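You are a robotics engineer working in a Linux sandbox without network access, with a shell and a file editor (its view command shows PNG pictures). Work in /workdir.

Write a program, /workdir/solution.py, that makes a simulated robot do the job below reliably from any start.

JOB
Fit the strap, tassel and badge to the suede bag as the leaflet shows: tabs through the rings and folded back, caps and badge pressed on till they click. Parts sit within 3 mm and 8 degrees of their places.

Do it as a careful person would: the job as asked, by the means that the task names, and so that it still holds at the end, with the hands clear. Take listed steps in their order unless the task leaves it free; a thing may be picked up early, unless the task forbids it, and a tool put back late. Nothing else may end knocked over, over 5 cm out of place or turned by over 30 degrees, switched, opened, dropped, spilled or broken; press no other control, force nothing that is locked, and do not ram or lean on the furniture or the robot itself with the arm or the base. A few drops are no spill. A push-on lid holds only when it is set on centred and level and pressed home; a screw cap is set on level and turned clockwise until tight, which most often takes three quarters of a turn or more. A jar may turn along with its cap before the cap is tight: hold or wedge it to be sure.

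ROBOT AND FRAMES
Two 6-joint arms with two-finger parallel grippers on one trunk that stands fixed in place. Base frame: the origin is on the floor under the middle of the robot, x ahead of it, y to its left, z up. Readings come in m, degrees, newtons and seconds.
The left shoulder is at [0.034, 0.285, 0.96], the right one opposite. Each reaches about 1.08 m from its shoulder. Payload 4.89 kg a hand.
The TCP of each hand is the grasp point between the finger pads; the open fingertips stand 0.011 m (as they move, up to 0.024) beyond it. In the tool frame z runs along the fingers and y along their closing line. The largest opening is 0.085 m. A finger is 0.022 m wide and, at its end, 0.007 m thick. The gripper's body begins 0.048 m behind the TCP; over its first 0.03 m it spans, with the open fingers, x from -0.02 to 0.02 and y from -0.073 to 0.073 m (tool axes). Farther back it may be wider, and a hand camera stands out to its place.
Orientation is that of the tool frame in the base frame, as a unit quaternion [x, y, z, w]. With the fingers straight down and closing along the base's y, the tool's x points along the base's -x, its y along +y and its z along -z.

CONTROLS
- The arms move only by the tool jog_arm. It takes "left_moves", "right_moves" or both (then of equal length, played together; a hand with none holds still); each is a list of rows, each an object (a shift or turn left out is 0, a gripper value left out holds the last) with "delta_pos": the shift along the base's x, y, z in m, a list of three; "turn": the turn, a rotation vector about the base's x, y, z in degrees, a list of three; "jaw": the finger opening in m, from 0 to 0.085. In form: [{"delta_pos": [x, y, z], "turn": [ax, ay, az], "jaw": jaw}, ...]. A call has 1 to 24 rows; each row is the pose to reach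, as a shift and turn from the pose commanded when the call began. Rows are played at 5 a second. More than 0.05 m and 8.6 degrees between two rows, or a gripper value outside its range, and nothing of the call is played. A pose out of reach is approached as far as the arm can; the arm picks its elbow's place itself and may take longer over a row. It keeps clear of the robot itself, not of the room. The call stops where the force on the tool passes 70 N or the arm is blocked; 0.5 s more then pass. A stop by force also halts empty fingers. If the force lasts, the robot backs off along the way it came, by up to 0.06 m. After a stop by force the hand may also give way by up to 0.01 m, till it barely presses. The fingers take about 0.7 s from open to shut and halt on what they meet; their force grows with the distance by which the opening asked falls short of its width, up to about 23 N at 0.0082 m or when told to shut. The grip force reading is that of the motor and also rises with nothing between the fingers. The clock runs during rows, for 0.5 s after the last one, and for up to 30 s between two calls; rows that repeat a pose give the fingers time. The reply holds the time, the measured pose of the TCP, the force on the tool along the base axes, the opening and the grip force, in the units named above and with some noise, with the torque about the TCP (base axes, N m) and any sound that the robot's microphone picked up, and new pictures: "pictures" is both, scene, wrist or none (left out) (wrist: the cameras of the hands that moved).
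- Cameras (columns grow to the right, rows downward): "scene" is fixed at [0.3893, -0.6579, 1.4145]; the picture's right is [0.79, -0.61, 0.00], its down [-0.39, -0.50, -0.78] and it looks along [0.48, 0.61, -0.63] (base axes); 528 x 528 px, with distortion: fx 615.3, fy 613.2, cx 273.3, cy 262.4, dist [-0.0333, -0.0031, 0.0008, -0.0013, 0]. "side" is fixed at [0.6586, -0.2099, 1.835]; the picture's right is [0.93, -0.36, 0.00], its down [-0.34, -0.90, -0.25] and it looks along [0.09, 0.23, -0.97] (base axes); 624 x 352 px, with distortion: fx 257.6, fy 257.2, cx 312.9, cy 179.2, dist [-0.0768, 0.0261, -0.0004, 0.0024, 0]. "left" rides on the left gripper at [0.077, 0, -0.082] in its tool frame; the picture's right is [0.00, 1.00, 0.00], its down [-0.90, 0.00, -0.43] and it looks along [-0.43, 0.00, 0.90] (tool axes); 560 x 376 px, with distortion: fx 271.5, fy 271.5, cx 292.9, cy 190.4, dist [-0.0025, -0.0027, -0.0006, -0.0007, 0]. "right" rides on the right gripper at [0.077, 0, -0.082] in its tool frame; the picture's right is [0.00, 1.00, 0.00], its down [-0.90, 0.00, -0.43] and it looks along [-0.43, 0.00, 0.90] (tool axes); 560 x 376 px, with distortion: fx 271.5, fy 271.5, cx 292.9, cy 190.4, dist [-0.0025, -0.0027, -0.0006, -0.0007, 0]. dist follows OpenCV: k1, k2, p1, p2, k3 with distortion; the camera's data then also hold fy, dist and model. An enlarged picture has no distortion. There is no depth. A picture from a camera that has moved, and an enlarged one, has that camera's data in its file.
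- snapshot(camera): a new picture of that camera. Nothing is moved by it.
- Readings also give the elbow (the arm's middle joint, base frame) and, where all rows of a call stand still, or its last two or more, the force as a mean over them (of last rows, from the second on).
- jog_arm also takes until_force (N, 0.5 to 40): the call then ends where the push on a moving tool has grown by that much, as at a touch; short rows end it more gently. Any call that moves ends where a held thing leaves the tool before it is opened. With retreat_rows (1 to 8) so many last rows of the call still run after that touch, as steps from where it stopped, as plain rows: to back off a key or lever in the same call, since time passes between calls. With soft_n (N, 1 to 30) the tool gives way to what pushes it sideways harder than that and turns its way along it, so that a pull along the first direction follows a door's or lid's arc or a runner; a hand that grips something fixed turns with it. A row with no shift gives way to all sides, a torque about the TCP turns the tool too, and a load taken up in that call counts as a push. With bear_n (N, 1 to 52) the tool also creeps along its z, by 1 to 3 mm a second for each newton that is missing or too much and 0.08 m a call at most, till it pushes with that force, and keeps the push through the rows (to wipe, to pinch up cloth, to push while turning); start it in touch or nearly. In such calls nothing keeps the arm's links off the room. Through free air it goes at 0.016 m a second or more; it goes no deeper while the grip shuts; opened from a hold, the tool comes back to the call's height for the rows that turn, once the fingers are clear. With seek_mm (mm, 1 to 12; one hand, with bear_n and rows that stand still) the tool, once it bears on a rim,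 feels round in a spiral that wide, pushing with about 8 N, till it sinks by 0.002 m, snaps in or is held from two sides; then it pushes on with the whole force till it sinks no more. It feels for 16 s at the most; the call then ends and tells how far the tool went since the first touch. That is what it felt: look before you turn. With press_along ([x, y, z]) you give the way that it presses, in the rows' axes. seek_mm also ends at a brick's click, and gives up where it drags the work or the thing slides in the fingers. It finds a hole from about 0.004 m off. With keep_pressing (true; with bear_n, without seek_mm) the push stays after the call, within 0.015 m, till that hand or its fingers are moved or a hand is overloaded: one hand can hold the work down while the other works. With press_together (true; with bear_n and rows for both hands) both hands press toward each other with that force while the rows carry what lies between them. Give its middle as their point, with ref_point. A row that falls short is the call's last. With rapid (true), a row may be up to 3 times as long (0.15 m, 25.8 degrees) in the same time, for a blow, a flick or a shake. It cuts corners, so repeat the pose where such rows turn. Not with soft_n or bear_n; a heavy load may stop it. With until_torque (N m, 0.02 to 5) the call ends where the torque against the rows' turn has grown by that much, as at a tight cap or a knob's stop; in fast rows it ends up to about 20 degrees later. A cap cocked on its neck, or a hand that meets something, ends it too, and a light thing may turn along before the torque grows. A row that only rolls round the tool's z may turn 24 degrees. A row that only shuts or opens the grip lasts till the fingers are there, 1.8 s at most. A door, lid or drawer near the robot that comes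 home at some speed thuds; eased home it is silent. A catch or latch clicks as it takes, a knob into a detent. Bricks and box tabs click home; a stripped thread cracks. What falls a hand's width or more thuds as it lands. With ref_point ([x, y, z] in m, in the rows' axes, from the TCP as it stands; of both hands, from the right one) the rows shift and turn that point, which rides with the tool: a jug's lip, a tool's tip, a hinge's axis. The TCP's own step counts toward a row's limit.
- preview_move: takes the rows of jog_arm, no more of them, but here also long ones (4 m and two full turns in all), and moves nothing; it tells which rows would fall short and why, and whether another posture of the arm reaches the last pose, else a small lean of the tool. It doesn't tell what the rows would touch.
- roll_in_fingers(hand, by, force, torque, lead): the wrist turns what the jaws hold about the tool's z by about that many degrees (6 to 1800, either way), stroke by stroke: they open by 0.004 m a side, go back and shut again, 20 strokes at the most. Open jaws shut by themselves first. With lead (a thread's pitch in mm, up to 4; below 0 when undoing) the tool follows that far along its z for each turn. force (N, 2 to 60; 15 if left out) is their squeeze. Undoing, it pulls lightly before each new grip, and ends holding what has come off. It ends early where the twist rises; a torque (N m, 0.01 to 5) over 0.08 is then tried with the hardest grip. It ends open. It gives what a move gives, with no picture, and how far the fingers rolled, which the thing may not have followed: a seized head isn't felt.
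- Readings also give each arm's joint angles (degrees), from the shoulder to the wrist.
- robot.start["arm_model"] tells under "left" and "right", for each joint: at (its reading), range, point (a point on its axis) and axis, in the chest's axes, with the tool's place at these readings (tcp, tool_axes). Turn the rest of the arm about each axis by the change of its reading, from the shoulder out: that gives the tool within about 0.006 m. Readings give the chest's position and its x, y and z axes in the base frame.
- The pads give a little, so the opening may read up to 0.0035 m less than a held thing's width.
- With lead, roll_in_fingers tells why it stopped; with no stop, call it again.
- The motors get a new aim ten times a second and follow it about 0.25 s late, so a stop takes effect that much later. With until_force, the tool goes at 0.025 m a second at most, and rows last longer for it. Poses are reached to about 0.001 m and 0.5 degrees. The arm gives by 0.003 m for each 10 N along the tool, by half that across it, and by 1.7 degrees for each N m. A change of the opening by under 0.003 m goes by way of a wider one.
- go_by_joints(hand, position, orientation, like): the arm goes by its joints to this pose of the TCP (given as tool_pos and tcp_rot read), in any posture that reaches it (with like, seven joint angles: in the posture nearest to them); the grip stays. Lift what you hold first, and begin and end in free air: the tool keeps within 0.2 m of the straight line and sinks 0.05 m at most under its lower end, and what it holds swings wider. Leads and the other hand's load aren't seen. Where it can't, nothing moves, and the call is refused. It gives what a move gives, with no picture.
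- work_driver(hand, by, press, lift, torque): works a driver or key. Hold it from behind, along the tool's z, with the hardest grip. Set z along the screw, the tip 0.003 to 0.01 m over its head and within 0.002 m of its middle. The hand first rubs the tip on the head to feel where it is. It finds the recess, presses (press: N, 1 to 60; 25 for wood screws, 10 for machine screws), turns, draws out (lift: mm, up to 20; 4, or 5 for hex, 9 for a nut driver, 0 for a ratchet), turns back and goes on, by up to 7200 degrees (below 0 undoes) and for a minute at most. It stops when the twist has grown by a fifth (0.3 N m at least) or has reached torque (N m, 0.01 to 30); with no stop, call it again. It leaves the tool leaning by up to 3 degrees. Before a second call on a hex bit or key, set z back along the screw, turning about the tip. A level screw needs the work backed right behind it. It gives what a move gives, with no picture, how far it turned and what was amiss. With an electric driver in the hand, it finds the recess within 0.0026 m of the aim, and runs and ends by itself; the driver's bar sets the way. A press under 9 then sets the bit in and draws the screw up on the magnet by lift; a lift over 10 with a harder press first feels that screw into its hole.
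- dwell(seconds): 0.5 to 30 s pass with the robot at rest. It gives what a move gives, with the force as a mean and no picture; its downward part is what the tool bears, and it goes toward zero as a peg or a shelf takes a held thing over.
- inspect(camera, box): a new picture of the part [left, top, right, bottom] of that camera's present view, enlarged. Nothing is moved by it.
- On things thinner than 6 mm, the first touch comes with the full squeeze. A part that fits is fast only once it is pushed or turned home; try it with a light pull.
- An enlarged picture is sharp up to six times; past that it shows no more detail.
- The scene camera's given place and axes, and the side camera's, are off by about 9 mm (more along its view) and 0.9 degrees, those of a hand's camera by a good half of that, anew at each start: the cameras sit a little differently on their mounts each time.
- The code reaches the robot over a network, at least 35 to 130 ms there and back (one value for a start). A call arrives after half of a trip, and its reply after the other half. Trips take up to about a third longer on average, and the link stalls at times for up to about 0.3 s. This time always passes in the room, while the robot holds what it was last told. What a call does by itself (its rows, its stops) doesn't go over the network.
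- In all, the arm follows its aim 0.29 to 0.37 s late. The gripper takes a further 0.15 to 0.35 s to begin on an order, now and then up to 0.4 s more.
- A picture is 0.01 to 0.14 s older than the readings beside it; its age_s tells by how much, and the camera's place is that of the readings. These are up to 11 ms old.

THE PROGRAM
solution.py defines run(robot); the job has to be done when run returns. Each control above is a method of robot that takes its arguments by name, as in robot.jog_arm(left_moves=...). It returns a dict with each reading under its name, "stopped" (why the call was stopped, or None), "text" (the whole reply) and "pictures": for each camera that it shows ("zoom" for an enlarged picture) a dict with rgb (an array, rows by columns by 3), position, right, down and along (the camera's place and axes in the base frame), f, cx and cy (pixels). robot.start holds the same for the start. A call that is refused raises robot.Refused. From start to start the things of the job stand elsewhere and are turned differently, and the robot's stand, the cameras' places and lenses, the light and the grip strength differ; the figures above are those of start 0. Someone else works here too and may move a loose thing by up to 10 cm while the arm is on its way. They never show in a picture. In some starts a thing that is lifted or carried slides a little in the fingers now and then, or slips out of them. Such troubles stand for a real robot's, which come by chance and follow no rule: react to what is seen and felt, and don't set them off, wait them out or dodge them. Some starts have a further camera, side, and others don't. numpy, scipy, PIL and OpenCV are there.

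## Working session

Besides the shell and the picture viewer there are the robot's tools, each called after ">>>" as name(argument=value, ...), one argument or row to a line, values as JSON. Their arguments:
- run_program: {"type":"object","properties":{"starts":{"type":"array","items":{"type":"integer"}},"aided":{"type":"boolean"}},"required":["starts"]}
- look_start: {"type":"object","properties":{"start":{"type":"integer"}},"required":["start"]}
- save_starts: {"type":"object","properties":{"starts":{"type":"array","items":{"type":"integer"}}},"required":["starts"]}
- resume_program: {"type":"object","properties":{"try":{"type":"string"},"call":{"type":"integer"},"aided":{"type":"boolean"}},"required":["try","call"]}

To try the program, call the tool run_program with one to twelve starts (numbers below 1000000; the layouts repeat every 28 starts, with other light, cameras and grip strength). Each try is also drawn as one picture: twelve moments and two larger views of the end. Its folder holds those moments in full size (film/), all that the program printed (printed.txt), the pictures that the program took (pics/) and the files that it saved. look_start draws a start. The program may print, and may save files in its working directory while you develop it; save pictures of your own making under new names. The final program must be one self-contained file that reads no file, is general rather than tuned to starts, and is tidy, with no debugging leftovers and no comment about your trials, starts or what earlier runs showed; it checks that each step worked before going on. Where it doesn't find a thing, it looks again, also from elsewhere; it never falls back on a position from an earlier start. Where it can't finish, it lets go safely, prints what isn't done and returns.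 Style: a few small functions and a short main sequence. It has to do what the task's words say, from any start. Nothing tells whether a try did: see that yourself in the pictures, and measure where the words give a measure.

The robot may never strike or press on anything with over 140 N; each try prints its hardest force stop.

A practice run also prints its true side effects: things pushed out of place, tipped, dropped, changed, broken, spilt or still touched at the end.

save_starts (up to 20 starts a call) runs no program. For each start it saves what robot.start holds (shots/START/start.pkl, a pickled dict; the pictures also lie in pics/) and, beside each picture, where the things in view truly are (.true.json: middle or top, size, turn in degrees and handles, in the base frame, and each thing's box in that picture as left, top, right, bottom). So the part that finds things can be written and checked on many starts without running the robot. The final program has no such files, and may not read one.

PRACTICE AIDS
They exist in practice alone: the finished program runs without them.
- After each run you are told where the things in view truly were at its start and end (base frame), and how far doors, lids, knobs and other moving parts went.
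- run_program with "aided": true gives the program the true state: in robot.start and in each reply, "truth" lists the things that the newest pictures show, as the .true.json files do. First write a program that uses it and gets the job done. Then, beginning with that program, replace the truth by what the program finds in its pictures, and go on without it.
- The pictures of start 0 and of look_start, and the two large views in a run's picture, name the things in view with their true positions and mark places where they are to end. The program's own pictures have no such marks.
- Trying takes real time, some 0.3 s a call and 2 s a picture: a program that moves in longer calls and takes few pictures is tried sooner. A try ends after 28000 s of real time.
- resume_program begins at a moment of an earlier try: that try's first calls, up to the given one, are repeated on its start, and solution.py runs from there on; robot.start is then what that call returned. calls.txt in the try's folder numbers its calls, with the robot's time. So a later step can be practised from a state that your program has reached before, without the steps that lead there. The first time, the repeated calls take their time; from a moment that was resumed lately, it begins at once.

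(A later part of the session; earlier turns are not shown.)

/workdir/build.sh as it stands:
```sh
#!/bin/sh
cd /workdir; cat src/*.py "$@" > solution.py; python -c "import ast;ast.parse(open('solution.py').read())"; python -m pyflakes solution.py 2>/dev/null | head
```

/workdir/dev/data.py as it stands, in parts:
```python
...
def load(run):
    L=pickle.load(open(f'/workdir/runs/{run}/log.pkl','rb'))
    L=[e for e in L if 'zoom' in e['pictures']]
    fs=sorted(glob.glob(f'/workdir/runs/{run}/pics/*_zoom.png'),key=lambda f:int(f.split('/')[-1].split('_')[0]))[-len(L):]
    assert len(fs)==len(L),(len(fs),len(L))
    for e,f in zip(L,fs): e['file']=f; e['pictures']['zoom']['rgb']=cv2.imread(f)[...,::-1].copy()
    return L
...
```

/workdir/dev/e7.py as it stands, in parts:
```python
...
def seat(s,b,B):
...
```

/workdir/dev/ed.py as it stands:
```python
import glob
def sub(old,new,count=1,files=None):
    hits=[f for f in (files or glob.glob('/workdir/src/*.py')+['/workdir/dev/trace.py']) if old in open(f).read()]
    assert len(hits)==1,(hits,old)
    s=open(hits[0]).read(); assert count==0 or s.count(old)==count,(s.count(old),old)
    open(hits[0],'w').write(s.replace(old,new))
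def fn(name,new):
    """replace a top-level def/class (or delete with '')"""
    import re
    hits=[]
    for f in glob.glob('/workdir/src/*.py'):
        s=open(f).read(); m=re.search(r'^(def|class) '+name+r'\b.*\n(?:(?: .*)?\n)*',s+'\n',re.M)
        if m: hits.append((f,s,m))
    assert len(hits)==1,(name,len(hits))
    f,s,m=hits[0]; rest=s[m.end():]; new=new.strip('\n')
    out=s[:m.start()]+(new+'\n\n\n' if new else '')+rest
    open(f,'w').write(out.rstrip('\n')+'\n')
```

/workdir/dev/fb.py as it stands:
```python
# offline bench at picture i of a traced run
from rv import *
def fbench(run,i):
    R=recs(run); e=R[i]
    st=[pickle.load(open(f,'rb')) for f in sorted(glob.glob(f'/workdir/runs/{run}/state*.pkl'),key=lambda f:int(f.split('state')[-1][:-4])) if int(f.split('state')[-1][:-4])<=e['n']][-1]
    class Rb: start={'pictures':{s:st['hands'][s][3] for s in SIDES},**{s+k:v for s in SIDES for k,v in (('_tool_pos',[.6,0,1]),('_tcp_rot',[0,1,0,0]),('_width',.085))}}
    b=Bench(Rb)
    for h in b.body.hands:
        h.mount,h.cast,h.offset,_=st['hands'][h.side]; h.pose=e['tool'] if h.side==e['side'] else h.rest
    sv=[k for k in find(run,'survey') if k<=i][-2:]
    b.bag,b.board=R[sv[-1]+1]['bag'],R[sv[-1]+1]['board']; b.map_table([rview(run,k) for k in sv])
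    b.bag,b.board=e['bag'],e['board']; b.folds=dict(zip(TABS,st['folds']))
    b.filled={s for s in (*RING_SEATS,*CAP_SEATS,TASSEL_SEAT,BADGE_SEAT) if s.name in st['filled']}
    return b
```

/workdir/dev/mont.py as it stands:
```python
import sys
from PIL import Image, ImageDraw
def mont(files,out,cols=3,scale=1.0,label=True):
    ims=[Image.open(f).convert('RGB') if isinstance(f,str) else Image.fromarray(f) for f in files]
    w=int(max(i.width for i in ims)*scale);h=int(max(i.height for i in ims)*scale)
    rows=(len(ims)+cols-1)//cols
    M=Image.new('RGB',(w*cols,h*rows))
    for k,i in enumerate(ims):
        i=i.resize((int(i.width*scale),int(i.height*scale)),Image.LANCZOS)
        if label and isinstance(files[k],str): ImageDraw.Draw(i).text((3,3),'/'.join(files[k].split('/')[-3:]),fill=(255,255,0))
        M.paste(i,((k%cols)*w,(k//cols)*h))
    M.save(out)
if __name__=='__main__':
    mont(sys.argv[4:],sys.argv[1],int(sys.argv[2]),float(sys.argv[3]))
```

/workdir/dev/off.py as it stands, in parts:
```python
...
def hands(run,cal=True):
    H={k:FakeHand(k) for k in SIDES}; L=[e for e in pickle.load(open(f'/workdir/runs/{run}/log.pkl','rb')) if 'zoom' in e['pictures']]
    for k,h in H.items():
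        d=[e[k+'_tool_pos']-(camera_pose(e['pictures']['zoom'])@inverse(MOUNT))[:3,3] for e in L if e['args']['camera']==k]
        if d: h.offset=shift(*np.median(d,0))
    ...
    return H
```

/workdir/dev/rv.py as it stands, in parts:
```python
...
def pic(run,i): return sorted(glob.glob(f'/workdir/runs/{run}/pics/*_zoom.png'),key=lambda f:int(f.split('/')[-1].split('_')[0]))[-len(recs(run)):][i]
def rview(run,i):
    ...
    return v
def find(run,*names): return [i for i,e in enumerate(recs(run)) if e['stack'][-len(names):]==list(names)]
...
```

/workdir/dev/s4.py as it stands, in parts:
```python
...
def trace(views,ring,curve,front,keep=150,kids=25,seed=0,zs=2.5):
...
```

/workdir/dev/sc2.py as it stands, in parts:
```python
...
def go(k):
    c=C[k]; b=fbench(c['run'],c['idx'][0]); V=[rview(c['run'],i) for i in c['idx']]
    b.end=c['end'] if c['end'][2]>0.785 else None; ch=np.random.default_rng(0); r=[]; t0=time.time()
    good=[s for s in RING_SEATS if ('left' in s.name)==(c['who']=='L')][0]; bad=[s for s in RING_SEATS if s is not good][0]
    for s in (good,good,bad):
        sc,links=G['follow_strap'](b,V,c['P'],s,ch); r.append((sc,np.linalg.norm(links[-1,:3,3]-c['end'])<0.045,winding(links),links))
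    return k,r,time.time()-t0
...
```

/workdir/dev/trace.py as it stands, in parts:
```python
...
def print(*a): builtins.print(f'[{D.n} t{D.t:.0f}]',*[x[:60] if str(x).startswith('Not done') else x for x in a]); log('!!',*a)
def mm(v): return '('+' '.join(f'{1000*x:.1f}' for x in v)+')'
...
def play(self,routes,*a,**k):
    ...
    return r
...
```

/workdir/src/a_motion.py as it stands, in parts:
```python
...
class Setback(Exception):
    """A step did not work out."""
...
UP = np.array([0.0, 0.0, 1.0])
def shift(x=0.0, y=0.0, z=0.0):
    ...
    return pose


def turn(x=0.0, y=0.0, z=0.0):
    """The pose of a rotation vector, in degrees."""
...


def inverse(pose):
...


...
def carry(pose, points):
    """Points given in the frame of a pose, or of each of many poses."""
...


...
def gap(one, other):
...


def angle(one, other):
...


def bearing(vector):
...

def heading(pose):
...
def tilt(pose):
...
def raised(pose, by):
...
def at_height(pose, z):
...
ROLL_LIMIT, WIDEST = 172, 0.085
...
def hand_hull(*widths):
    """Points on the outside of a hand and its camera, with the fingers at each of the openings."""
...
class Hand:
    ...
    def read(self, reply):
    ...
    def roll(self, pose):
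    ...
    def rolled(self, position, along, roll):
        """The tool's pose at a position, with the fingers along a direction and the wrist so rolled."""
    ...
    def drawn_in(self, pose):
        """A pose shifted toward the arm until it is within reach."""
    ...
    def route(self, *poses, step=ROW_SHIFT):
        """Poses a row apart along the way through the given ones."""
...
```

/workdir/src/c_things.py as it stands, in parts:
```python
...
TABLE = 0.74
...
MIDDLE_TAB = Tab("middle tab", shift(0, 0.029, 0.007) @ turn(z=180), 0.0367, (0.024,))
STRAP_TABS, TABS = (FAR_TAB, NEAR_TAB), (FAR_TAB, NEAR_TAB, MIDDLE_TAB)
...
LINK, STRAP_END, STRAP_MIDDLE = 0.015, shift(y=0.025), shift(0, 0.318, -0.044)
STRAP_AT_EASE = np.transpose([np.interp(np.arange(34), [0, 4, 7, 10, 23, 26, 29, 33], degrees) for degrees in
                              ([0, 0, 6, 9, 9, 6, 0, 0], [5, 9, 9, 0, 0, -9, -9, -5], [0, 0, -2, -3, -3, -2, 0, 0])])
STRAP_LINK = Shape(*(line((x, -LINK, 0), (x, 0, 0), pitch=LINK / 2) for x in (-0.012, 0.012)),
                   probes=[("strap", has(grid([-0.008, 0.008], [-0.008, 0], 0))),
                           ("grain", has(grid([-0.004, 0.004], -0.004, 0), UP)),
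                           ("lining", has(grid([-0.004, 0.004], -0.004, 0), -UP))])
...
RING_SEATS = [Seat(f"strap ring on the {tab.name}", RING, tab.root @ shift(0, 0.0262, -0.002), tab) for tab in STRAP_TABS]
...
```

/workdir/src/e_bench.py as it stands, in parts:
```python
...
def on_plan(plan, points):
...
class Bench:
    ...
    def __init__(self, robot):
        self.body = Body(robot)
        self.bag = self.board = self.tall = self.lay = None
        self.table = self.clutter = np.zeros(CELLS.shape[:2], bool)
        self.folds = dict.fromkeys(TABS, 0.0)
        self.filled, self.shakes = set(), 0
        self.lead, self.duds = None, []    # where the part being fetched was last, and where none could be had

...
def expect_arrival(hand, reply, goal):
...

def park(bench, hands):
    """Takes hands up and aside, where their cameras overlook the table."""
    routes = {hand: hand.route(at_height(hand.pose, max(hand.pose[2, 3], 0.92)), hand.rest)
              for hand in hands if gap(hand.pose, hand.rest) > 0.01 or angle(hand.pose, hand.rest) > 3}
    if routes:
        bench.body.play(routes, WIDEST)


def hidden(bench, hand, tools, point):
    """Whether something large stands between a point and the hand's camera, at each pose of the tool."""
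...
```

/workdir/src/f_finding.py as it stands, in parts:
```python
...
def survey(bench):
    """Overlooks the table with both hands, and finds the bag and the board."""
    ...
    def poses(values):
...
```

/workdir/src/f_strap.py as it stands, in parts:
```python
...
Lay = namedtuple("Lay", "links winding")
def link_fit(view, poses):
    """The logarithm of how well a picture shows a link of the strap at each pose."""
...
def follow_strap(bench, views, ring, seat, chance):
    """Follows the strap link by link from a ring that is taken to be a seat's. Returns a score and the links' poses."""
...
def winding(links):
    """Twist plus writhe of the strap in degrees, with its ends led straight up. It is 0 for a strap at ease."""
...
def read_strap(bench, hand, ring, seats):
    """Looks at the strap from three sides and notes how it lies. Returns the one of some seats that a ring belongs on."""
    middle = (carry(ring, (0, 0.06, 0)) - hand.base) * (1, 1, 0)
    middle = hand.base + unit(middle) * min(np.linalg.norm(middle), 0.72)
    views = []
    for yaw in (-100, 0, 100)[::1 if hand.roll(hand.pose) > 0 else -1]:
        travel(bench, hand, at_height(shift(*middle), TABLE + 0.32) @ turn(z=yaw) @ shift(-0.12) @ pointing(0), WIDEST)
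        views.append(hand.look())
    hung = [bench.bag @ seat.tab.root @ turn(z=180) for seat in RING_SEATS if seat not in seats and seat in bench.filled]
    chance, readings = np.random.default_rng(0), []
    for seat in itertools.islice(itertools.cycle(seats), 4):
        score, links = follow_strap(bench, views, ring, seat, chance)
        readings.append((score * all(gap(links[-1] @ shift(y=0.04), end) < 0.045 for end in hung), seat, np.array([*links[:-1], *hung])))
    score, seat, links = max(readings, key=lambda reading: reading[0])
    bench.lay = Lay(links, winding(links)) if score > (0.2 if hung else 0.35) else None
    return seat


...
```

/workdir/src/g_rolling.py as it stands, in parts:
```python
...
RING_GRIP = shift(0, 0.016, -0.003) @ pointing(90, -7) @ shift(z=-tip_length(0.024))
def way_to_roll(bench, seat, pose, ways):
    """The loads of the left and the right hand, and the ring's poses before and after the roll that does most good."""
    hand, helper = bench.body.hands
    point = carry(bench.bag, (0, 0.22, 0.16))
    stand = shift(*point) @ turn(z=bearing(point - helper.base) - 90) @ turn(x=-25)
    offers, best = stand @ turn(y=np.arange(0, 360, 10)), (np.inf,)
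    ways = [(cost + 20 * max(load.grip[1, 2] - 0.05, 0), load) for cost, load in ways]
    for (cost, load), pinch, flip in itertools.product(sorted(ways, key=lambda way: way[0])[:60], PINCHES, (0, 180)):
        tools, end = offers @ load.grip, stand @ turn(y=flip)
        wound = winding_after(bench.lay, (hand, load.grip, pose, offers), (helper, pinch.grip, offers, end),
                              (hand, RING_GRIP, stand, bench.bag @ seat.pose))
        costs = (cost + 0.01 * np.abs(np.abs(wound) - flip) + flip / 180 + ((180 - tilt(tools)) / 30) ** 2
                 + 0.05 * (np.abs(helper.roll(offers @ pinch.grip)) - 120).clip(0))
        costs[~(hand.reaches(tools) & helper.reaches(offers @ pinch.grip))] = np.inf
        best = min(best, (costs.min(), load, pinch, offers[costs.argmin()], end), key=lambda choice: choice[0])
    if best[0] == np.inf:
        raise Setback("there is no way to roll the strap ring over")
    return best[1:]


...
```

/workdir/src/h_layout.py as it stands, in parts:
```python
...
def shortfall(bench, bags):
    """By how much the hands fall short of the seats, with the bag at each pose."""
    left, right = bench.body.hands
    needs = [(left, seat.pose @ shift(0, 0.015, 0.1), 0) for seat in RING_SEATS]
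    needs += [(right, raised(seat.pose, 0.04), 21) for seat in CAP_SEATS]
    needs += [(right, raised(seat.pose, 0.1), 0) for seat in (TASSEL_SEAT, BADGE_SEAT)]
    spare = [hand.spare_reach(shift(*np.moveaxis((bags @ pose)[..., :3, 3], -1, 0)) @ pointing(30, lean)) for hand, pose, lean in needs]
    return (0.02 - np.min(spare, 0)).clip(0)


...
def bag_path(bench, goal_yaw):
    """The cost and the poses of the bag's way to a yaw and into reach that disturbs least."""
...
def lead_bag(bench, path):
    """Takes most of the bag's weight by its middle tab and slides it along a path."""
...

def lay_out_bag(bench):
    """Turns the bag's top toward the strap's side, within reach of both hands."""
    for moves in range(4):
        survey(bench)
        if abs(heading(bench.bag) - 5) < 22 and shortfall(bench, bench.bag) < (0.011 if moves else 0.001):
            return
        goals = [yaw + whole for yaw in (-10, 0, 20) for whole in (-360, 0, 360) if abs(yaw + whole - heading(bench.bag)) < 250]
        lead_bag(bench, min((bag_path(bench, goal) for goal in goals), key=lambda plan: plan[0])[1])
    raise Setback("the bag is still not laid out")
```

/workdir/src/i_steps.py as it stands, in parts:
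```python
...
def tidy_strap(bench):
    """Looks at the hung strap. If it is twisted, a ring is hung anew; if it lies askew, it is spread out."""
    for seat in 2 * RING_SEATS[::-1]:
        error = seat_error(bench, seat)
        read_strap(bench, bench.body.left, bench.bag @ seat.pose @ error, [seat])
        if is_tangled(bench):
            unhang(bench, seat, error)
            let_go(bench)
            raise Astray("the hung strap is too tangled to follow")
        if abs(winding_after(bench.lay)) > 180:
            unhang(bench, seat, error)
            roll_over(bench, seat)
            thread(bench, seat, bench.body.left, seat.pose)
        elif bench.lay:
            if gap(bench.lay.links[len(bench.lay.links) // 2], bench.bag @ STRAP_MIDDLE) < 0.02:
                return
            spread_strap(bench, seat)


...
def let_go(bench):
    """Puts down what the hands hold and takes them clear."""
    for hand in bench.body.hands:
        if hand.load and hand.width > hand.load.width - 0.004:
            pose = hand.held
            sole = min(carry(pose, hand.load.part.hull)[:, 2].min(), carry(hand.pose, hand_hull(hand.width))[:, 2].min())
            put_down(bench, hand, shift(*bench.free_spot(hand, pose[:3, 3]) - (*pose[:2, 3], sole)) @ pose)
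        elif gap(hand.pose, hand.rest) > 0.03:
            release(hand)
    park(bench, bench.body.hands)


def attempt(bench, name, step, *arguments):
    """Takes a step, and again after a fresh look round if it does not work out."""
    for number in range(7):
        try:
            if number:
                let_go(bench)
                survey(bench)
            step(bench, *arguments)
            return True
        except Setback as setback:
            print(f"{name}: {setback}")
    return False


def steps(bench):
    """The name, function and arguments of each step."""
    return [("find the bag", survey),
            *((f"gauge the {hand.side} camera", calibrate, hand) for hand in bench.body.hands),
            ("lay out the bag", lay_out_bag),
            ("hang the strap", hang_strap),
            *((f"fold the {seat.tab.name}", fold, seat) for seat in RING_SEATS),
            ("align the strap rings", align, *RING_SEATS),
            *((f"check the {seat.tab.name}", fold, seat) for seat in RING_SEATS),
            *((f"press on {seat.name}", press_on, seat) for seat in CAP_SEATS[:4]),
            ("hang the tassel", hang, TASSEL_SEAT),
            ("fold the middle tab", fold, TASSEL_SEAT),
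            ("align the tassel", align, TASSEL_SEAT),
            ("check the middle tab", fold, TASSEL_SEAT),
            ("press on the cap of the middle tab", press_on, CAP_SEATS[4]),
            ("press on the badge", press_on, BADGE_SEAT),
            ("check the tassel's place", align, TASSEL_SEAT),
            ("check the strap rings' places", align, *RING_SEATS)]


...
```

View /workdir/v/a.png

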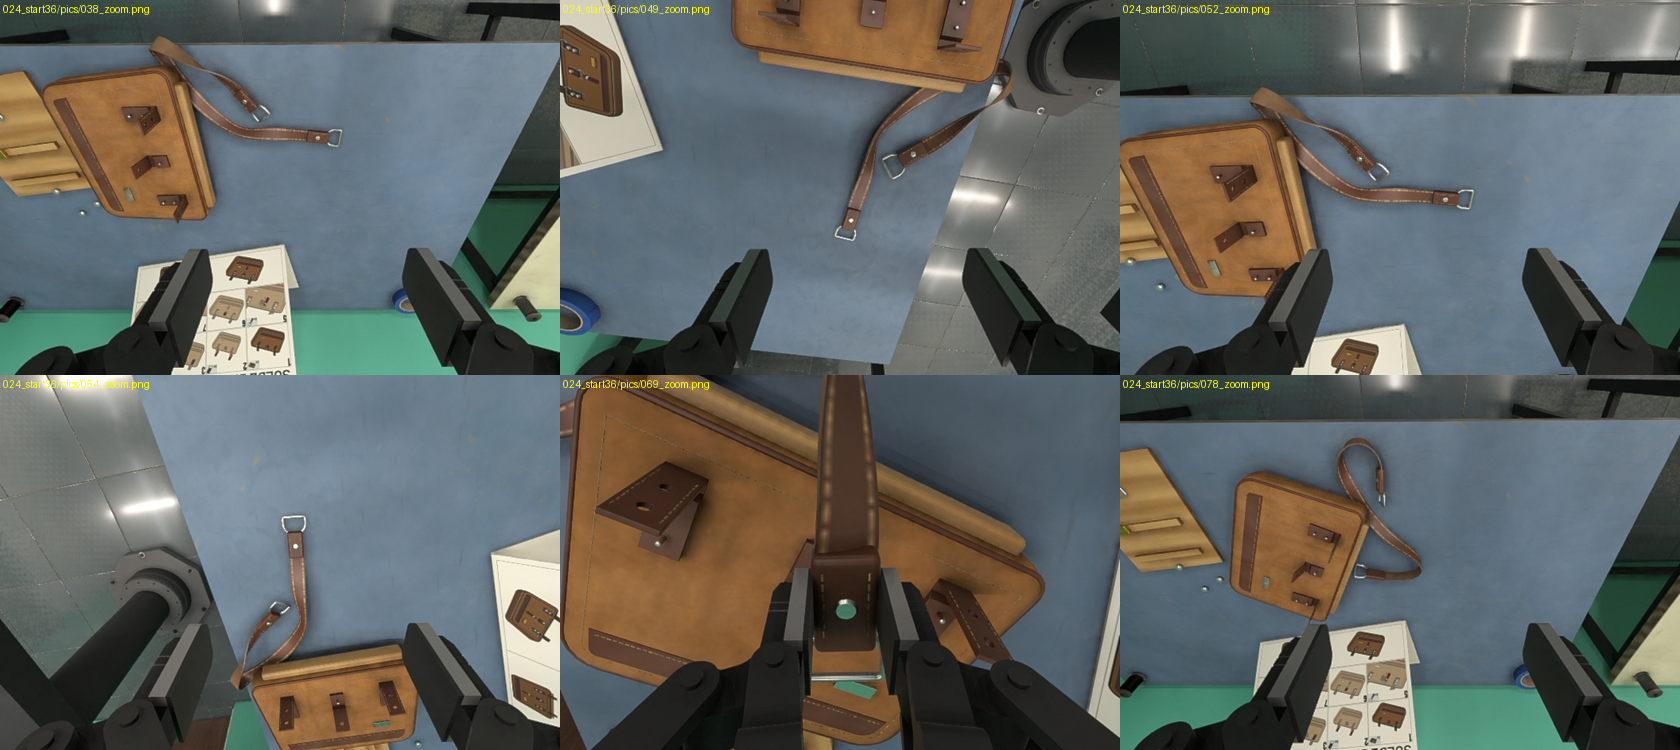

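```bash
cd /workdir; for r in runs/02[34]*; do echo -n "${r#runs/} "; sed -n '/> lead_bag/,/lead_bag  goal/p' $r/trace.txt | grep " \. [lr]" | sed 's/.* \([0-9.]*\)) F/\1/; s/w 0.00/w/' | tr '\n' '|' | cut -c1-210; echo; done
```

```text
023_start30 834.2 [-5.4, -1.0, 1.8] w32|835.8 [0.2, 2.7, -14.0] w28|835.2 [0.1, 2.2, -14.2] w28|

023_start32 835.0 [-1.6, 2.0, -0.3] w29|835.2 [3.2, -0.3, 2.7] w33|

023_start33 834.1 [0.4, -3.5, 0.3] w28|834.8 [0.7, 1.1, -15.0] w31|

023_start35 835.1 [-6.4, -1.2, 1.7] w26|835.5 [1.2, -0.6, -11.4] w33|835.6 [1.1, 1.0, -7.8] w33|

023_start36 832.9 [-1.1, -2.1, 0.5] w27|843.4 [0.2, -0.4, -16.3] w34|839.3 [3.1, 2.4, -6.6] w34|

023_start37 832.8 [-5.0, 7.2, -0.3] w32|845.3 [-0.5, 1.1, -14.3] w32|836.7 [1.1, 0.8, -14.8] w31|

023_start38 836.0 [3.4, -0.4, -0.1] w3|836.6 [-0.5, 3.6, -8.1] w27|

023_start39 833.9 [-3.4, -0.8, 1.3] w26|834.9 [0.1, 2.4, -14.2] w33|

023_start41 835.5 [-0.6, 0.7, -1.0] w29|835.8 [0.6, 1.1, -12.9] w34|

024_start36 831.8 [-0.9, 1.8, 0.9] w27|844.1 [-1.2, 0.3, -16.1] w32|836.4 [1.1, 1.0, -14.9] w32|

024_start38 835.6 [-0.2, -0.2, -0.2] w27|836.0 [-0.6, 3.0, -10.1] w27|

024_start39 834.0 [-4.7, 0.4, 1.1] w3|835.1 [0.6, 1.1, -15.0] w3|

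024_start56 836.7 [1.3, -1.3, 1.9] w28|843.6 [0.9, -0.5, -15.4] w35|837.6 [-0.2, 2.2, -5.6] w27|

024_start57 835.9 [-8.2, 0.0, 1.2] w29|836.2 [-0.5, 2.9, -10.4] w27|835.9 [-0.5, 3.1, 0.2] w35|836.4 [4.5, -0.4, 0.4] w35|

024_start59 833.4 [-0.5, 2.5, 0.1] w27|842.3 [0.2, 0.8, -15.7] w32|834.4 [-0.1, 1.7, -7.9] w32|

024_start62 834.7 [-7.8, -2.9, 1.7] w29|835.4 [-0.7, 0.6, -12.9] w29|

024_start68 833.4 [2.8, 0.4, -0.5] w31|841.3 [0.9, 1.3, -14.9] w31|835.1 [-0.8, 2.1, -11.1] w31|836.0 [-0.2, -3.1, -0.2] w29|836.5 [1.2, 2.9, -9.9] w31|
```

```bash
cd /workdir/dev; cat > e_.py <<'E'
from ed import *
fn('park','''def park(bench, hands):
    """Takes hands up and aside, where their cameras overlook the table."""
    routes = {hand: hand.route(hand.drawn_in(at_height(hand.pose, max(hand.pose[2, 3], 0.92))), hand.rest)
              for hand in hands if gap(hand.pose, hand.rest) > 0.01 or angle(hand.pose, hand.rest) > 3}
    if routes:
        reply = bench.body.play(routes, WIDEST)
        for hand in routes:
            expect_arrival(hand, reply, hand.rest)
''')
sub('''    needs += [(right, raised(seat.pose, 0.04), 21)''','''    needs += [(left, raised(tab.studs[0], 0.06), 0) for tab in STRAP_TABS]
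    needs += [(right, raised(seat.pose, 0.04), 21)''')
fn('lay_out_bag','''def lay_out_bag(bench):
    """Turns the bag's top toward the strap's side, within reach of both hands."""
    for moves in range(4):
        survey(bench)
        leeway = 2 if bench.laid_out else min(moves, 1)
        if abs(heading(bench.bag) - 5) < 19 + 3 * leeway and shortfall(bench, bench.bag) < 0.001 + 0.008 * leeway:
            bench.laid_out = True
            return
        goals = [yaw + whole for yaw in (-10, 0, 20) for whole in (-360, 0, 360) if abs(yaw + whole - heading(bench.bag)) < 250]
        lead_bag(bench, min((bag_path(bench, goal) for goal in goals), key=lambda plan: plan[0])[1])
    raise Setback("the bag is still not laid out")
''')
sub("self.filled, self.shakes = set(), 0","self.filled, self.laid_out, self.shakes = set(), False, 0")
sub('''                let_go(bench)
                survey(bench)
''','''                start_afresh(bench)
''')
sub('''def attempt(bench''','''def start_afresh(bench):
    """Frees the hands and looks round. A bag that has been shifted is laid out again, while it can still be led."""
    let_go(bench)
    if bench.laid_out and bench.folds[MIDDLE_TAB] < 25:
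        lay_out_bag(bench)
    else:
        survey(bench)


def attempt(bench''')
sub('''            pose = hand.held
            sole = min(carry(pose, hand.load.part.hull)[:, 2].min(), carry(hand.pose, hand_hull(hand.width))[:, 2].min())
''','''            tool = hand.pose if tilt(hand.pose) > 125 else hand.rolled(hand.pose[:3, 3], -UP, hand.roll(hand.pose))
            pose = tool @ inverse(hand.load.grip)
            sole = min(carry(pose, hand.load.part.hull)[:, 2].min(), carry(tool, hand_hull(hand.width))[:, 2].min())
''')
E
python e_.py; cat > fs.sh <<'E'
for r in "$@"; do echo == $r; grep -h "follow_strap\|read_strap\|> roll_over\|> spread\|> shake" /workdir/runs/$r/trace.txt | sed 's/n=[0-9]* //; s/follow_strap//; s/-hand tab//; s/strap ring on the//' | awk '{ if ($0 ~ /read_strap|>/) {print buf " | " $0; buf=""} else {buf=buf " " substr($3,2,3) "/" substr($4,1,1) "/" $NF} }' | sed 's/  */ /g' | cut -c1-170; done
E
sh fs.sh 024_start38 024_start57 024_start59 024_start68; cat > q1.py <<'E'
from rv import *
ims=[]
for a in sys.argv[1:]:
    run,ks=a.split(':'); ii=find(run,'read_strap')
    ims+=[pic(run,ii[3*int(k)+1]) for k in ks.split(',')]
mont(ims,'/workdir/v/a.png',4,0.75)
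E
python q1.py 024_start38:0,1,2,3 024_start57:0,1,2,3 024_start59:0,1,2,3
```

```text
== 024_start38
 .31/r/54 .53/l/-166 .32/r/85 .53/l/-163 | 41 t81 read_strap left (-157, '(-31.9 176.4 -45.4)') TRUE L
 .48/r/36 .48/r/52 .47/r/-9 .47/r/25 | 71 t153 read_strap right None TRUE R
 | 81 t179 > shake_out left
 .51/r/-63 .52/r/-74 .54/r/-72 .51/r/-99 | 113 t238 read_strap right (-89, '(12.2 309.8 -49.5)') TRUE R
 | 120 t260 > roll_over right
 .53/l/-32 .55/l/-28 .55/l/-30 .56/l/-39 | 161 t341 read_strap left (13, '(29.4 312.9 -43.4)') TRUE L
 | 161 t341 > spread_strap left
 .56/r/6 .54/r/-8 .56/r/3 .57/r/16 | 175 t380 read_strap right (-35, '(3.3 315.0 -45.7)') TRUE R
== 024_start57
 .28/r/275 .41/l/462 .26/r/272 .40/l/474 | 51 t95 read_strap left (467, '(96.0 224.6 -40.9)') TRUE L
 .43/r/-19 .43/r/-22 .44/r/-29 .44/r/-19 | 84 t167 read_strap right None TRUE R
 | 93 t190 > shake_out left
 .44/r/-118 .44/r/-122 .43/r/-120 .45/r/-107 | 128 t248 read_strap right None TRUE R
 | 137 t268 > shake_out left
 .49/r/-182 .50/r/-180 .50/r/-190 .49/r/-191 | 170 t325 read_strap right (-223, '(-153.6 354.7 -48.1)') TRUE R
 | 179 t350 > roll_over right
 .53/l/-0 .54/l/-8 .54/l/2 .52/l/-3 | 221 t418 read_strap left (38, '(-16.9 304.6 -44.4)') TRUE L
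 | 221 t418 > spread_strap left
 .52/r/-4 .51/r/26 .51/r/23 .52/r/15 | 235 t453 read_strap right (-31, '(-3.1 317.7 -44.2)') TRUE R
== 024_start59
 .46/r/134 .36/l/158 .46/r/140 .36/l/116 | 45 t88 read_strap right (144, '(-24.1 328.0 -41.8)') TRUE R
 .53/l/-28 .50/l/-23 .50/l/-21 .51/l/-31 | 75 t152 read_strap left None TRUE L
 | 85 t176 > shake_out left
 .52/l/347 .54/l/363 .51/l/352 .52/l/361 | 118 t234 read_strap left (376, '(160.9 354.4 -56.1)') TRUE L
 | 126 t257 > roll_over left
 .56/l/-5 .56/l/4 .56/l/-8 .55/l/-15 | 173 t335 read_strap left (29, '(8.9 300.1 -44.4)') TRUE L
== 024_start68
 .43/r/71 .56/l/16 .37/r/97 .57/l/8 | 52 t102 read_strap left (5, '(171.5 237.7 -42.0)') TRUE L
 | 86 t166 > shake_out left
 .52/r/-92 .52/r/-87 .53/r/-87 .48/r/-85 | 118 t220 read_strap right (-112, '(-111.2 257.6 -38.8)') TRUE R
 | 124 t240 > roll_over right
 .62/l/-26 .58/l/-24 .60/l/-25 .60/l/-18 | 168 t320 read_strap left (22, '(13.5 313.4 -45.2)') TRUE L
```

```bash
cd /workdir/dev; python sc.py; cat > q3.py <<'E'
from fb import *
C=pickle.load(open('/tmp/sc.pkl','rb'))
for k,c in enumerate(C):
    if c['run'] in('024_start38','024_start57','024_start59') and not c['hung'] and c['end'][2]>0.785:
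        b=fbench(c['run'],c['idx'][0]); V=[rview(c['run'],i) for i in c['idx']]
        seat=[s for s in RING_SEATS if ('left' in s.name)==(c['who']=='L')][0]
        sc,L=follow_strap(b,V,c['P'],seat,np.random.default_rng(0))
        print(k,c['run'],round(sc,2),mm(carry(inverse(b.bag),c['end'])),*[mm(carry(inverse(b.bag),l[:3,3])) for l in L[-5::2]])
E
python q3.py; sed -n 94,96p ../src/c_things.py
```

```text
155
129 024_start38 0.48 (-112.7 102.6 4.5) (-166.2 147.2 -27.3) (-146.3 130.7 -12.1) (-129.7 121.1 10.5)
130 024_start38 0.52 (-92.2 115.9 1.0) (-99.1 182.9 -28.7) (-97.5 154.4 -19.9) (-97.7 132.9 0.7)
140 024_start57 0.44 (-115.2 100.7 7.5) (-164.9 140.6 -23.4) (-143.0 124.8 -10.9) (-123.0 122.7 11.1)
144 024_start59 0.53 (94.3 115.9 1.5) (100.7 198.8 2.5) (86.1 190.1 27.2) (72.3 181.3 52.4)
145 024_start59 0.55 (103.5 113.4 3.0) (128.6 178.6 -5.9) (117.5 150.9 -3.4) (106.4 126.4 8.8)
BAG_CORNERS = np.array([(side * x, y, 0) for side in (1, -1) for x, y in
                        ((0.11, -0.111), (0.139, -0.092), (0.156, 0.092), (0.135, 0.12))])
```

```bash
cd /workdir/dev; cat > e_.py <<'E'
from ed import *
fn('follow_strap','''def link_cost(bench, links, earlier):
    """What speaks against links: that they sink into the table, run onto the bag, or double back on earlier ones."""
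    borders, middles = carry(links, STRAP_LINK.place), links[:, :3, 3]
    sunk = np.max((TABLE - borders[..., 2]).clip(0) * on_plan(bench.table, borders - (0.015, 0, 0)), 1)
    on_bag = np.all(np.abs(carry(inverse(bench.bag), middles)[:, :2]) < (0.15, 0.1), 1)
    return 100 * sunk + on_bag + 0.5 * np.any(np.linalg.norm(earlier - middles[:, None], axis=-1) < LINK, 1)


def follow_strap(bench, views, ring, seat, ends, chance):
    """Follows the strap link by link from a ring that is taken to be a seat's, to its other end if that is known.
    Returns a score and the links' poses."""
    side = -np.sign(seat.pose[0, 3])
    chains, scores, strains = (ring @ STRAP_END)[None, None], np.zeros(1), np.zeros((1, 3))
    for number, at_ease in enumerate(STRAP_AT_EASE * (1, side, side), 1):
        parents = chance.integers(len(chains), size=6000)
        changes = chance.laplace(size=(len(parents), 3))
        strains = strains[parents] * (0.8, 0.5, 0) + changes * (20, 9, 3.5)
        half_turns = turn(*(at_ease + strains).T / 2)
        links = chains[parents, -1] @ half_turns @ shift(y=LINK)
        short = sum((gap(links, end) - 0.07 - LINK * (len(STRAP_AT_EASE) - number)).clip(0) for end in ends)
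        scores = (scores[parents] + np.mean([link_fit(view, links) for view in views], 0) - 30 * short
                  - link_cost(bench, links, chains[parents, :-2, :3, 3])
                  - 0.04 * np.abs(changes).sum(1) - np.sum((strains / (250, 50, 18)) ** 2, 1))
        order = np.argsort(-scores)
        kinds = np.rint(links[order, :3] * (3, 3, 0, 330)).astype(int)
        kept = order[np.sort(np.unique(kinds, axis=0, return_index=True)[1])][:300]
        chains = np.concatenate([chains[parents[kept]], (links @ half_turns)[kept, None]], 1)
        scores, strains = scores[kept], strains[kept]
    return np.exp(scores[0] / len(STRAP_AT_EASE)), chains[0]
''')
sub('''    chance, readings = np.random.default_rng(0), []
    for seat in itertools.islice(itertools.cycle(seats), 4):
        score, links = follow_strap(bench, views, ring, seat, chance)
        readings.append((score * all(gap(links[-1] @ shift(y=0.04), end) < 0.045 for end in hung), seat, np.array([*links[:-1], *hung])))
    score, seat, links = max(readings, key=lambda reading: reading[0])
    bench.lay = Lay(links, winding(links)) if score > (0.2 if hung else 0.35) else None
''','''    chance = np.random.default_rng(0)
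    readings = [(*follow_strap(bench, views, ring, seat, hung, chance), seat) for seat in (4 * seats)[:4]]
    score, links, seat = max(readings, key=lambda reading: reading[0])
    links = np.array([*links[:-1], *hung])
    bench.lay = Lay(links, winding(links)) if score > 0.34 else None
''')
sub('''    stand = shift(*point) @ turn(z=bearing(point - helper.base) - 90) @ turn(x=-25)
''','''    stand, approach = shift(*point) @ turn(z=bearing(point - helper.base) - 90) @ turn(x=-25), RING_GRIP @ shift(z=-0.08)
    stand = hand.drawn_in(stand @ approach) @ inverse(approach)
''')
E
python e_.py; cd ..; ./build.sh dev/trace.py dev/x.py; cd dev; python - <<'E'
s=open('sc2.py').read()
s=s.replace("b.end=c['end'] if c['end'][2]>0.785 else None;","ends=[min((b.bag@t.root for t in STRAP_TABS),key=lambda p:np.linalg.norm(p[:3,3]-c['end']))] if c['end'][2]>0.785 else [];").replace("c['P'],s,ch)","c['P'],s,ends,ch)")
open('sc2.py','w').write(s)
E
time OMP_NUM_THREADS=1 OPENBLAS_NUM_THREADS=1 python sc2.py - "[2,3,4,5,8,9,14,15,22,23,40,41,65,66,67,68,103,104,105,106,107,110,111,115,116,117,118,119,121,122,129,140,144]"
```

```text
2:0.38/-44 0.39/-29 0.30/-189 | 3:0.37/-35 0.40/-29 0.27X | 4:0.40/-6 0.41/-43 0.25X | 5:0.42/-6 0.42/-1 0.26X | 8:0.41/-528 0.38/-514 0.33X | 9:0.40/-252 0.39X 0.38X | 14:0.31X 0.30X 0.37/-118 | 22:0.39/243 0.40/268 0.22X | 23:0.39/279 0.40/276 0.22/64 | 40:0.41/-48 0.41/-58 0.25X | 41:0.41/-40 0.39/-66 0.22X | 68:0.19X 0.21X 0.23X | 103:0.33/-335 0.30X 0.28X | 104:0.18X 0.33/632 0.29X | 105:0.28/438 0.23/630 0.28/438 | 106:0.17X 0.18X 0.27X | 107:0.35/713 0.31/709 0.35/343 | 115:0.31X 0.33/384 0.29X | 116:0.29X 0.27/1044 0.26X | 117:0.27/-450 0.20X 0.22X | 118:0.25X 0.33/632 0.15X | 119:0.29/747 0.32/708 0.27X
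ok 29 of 33 single 26.5 ident 28 time 1.9565485149922999
real	1m43.357s
user	3m22.982s
sys	0m0.925s
```

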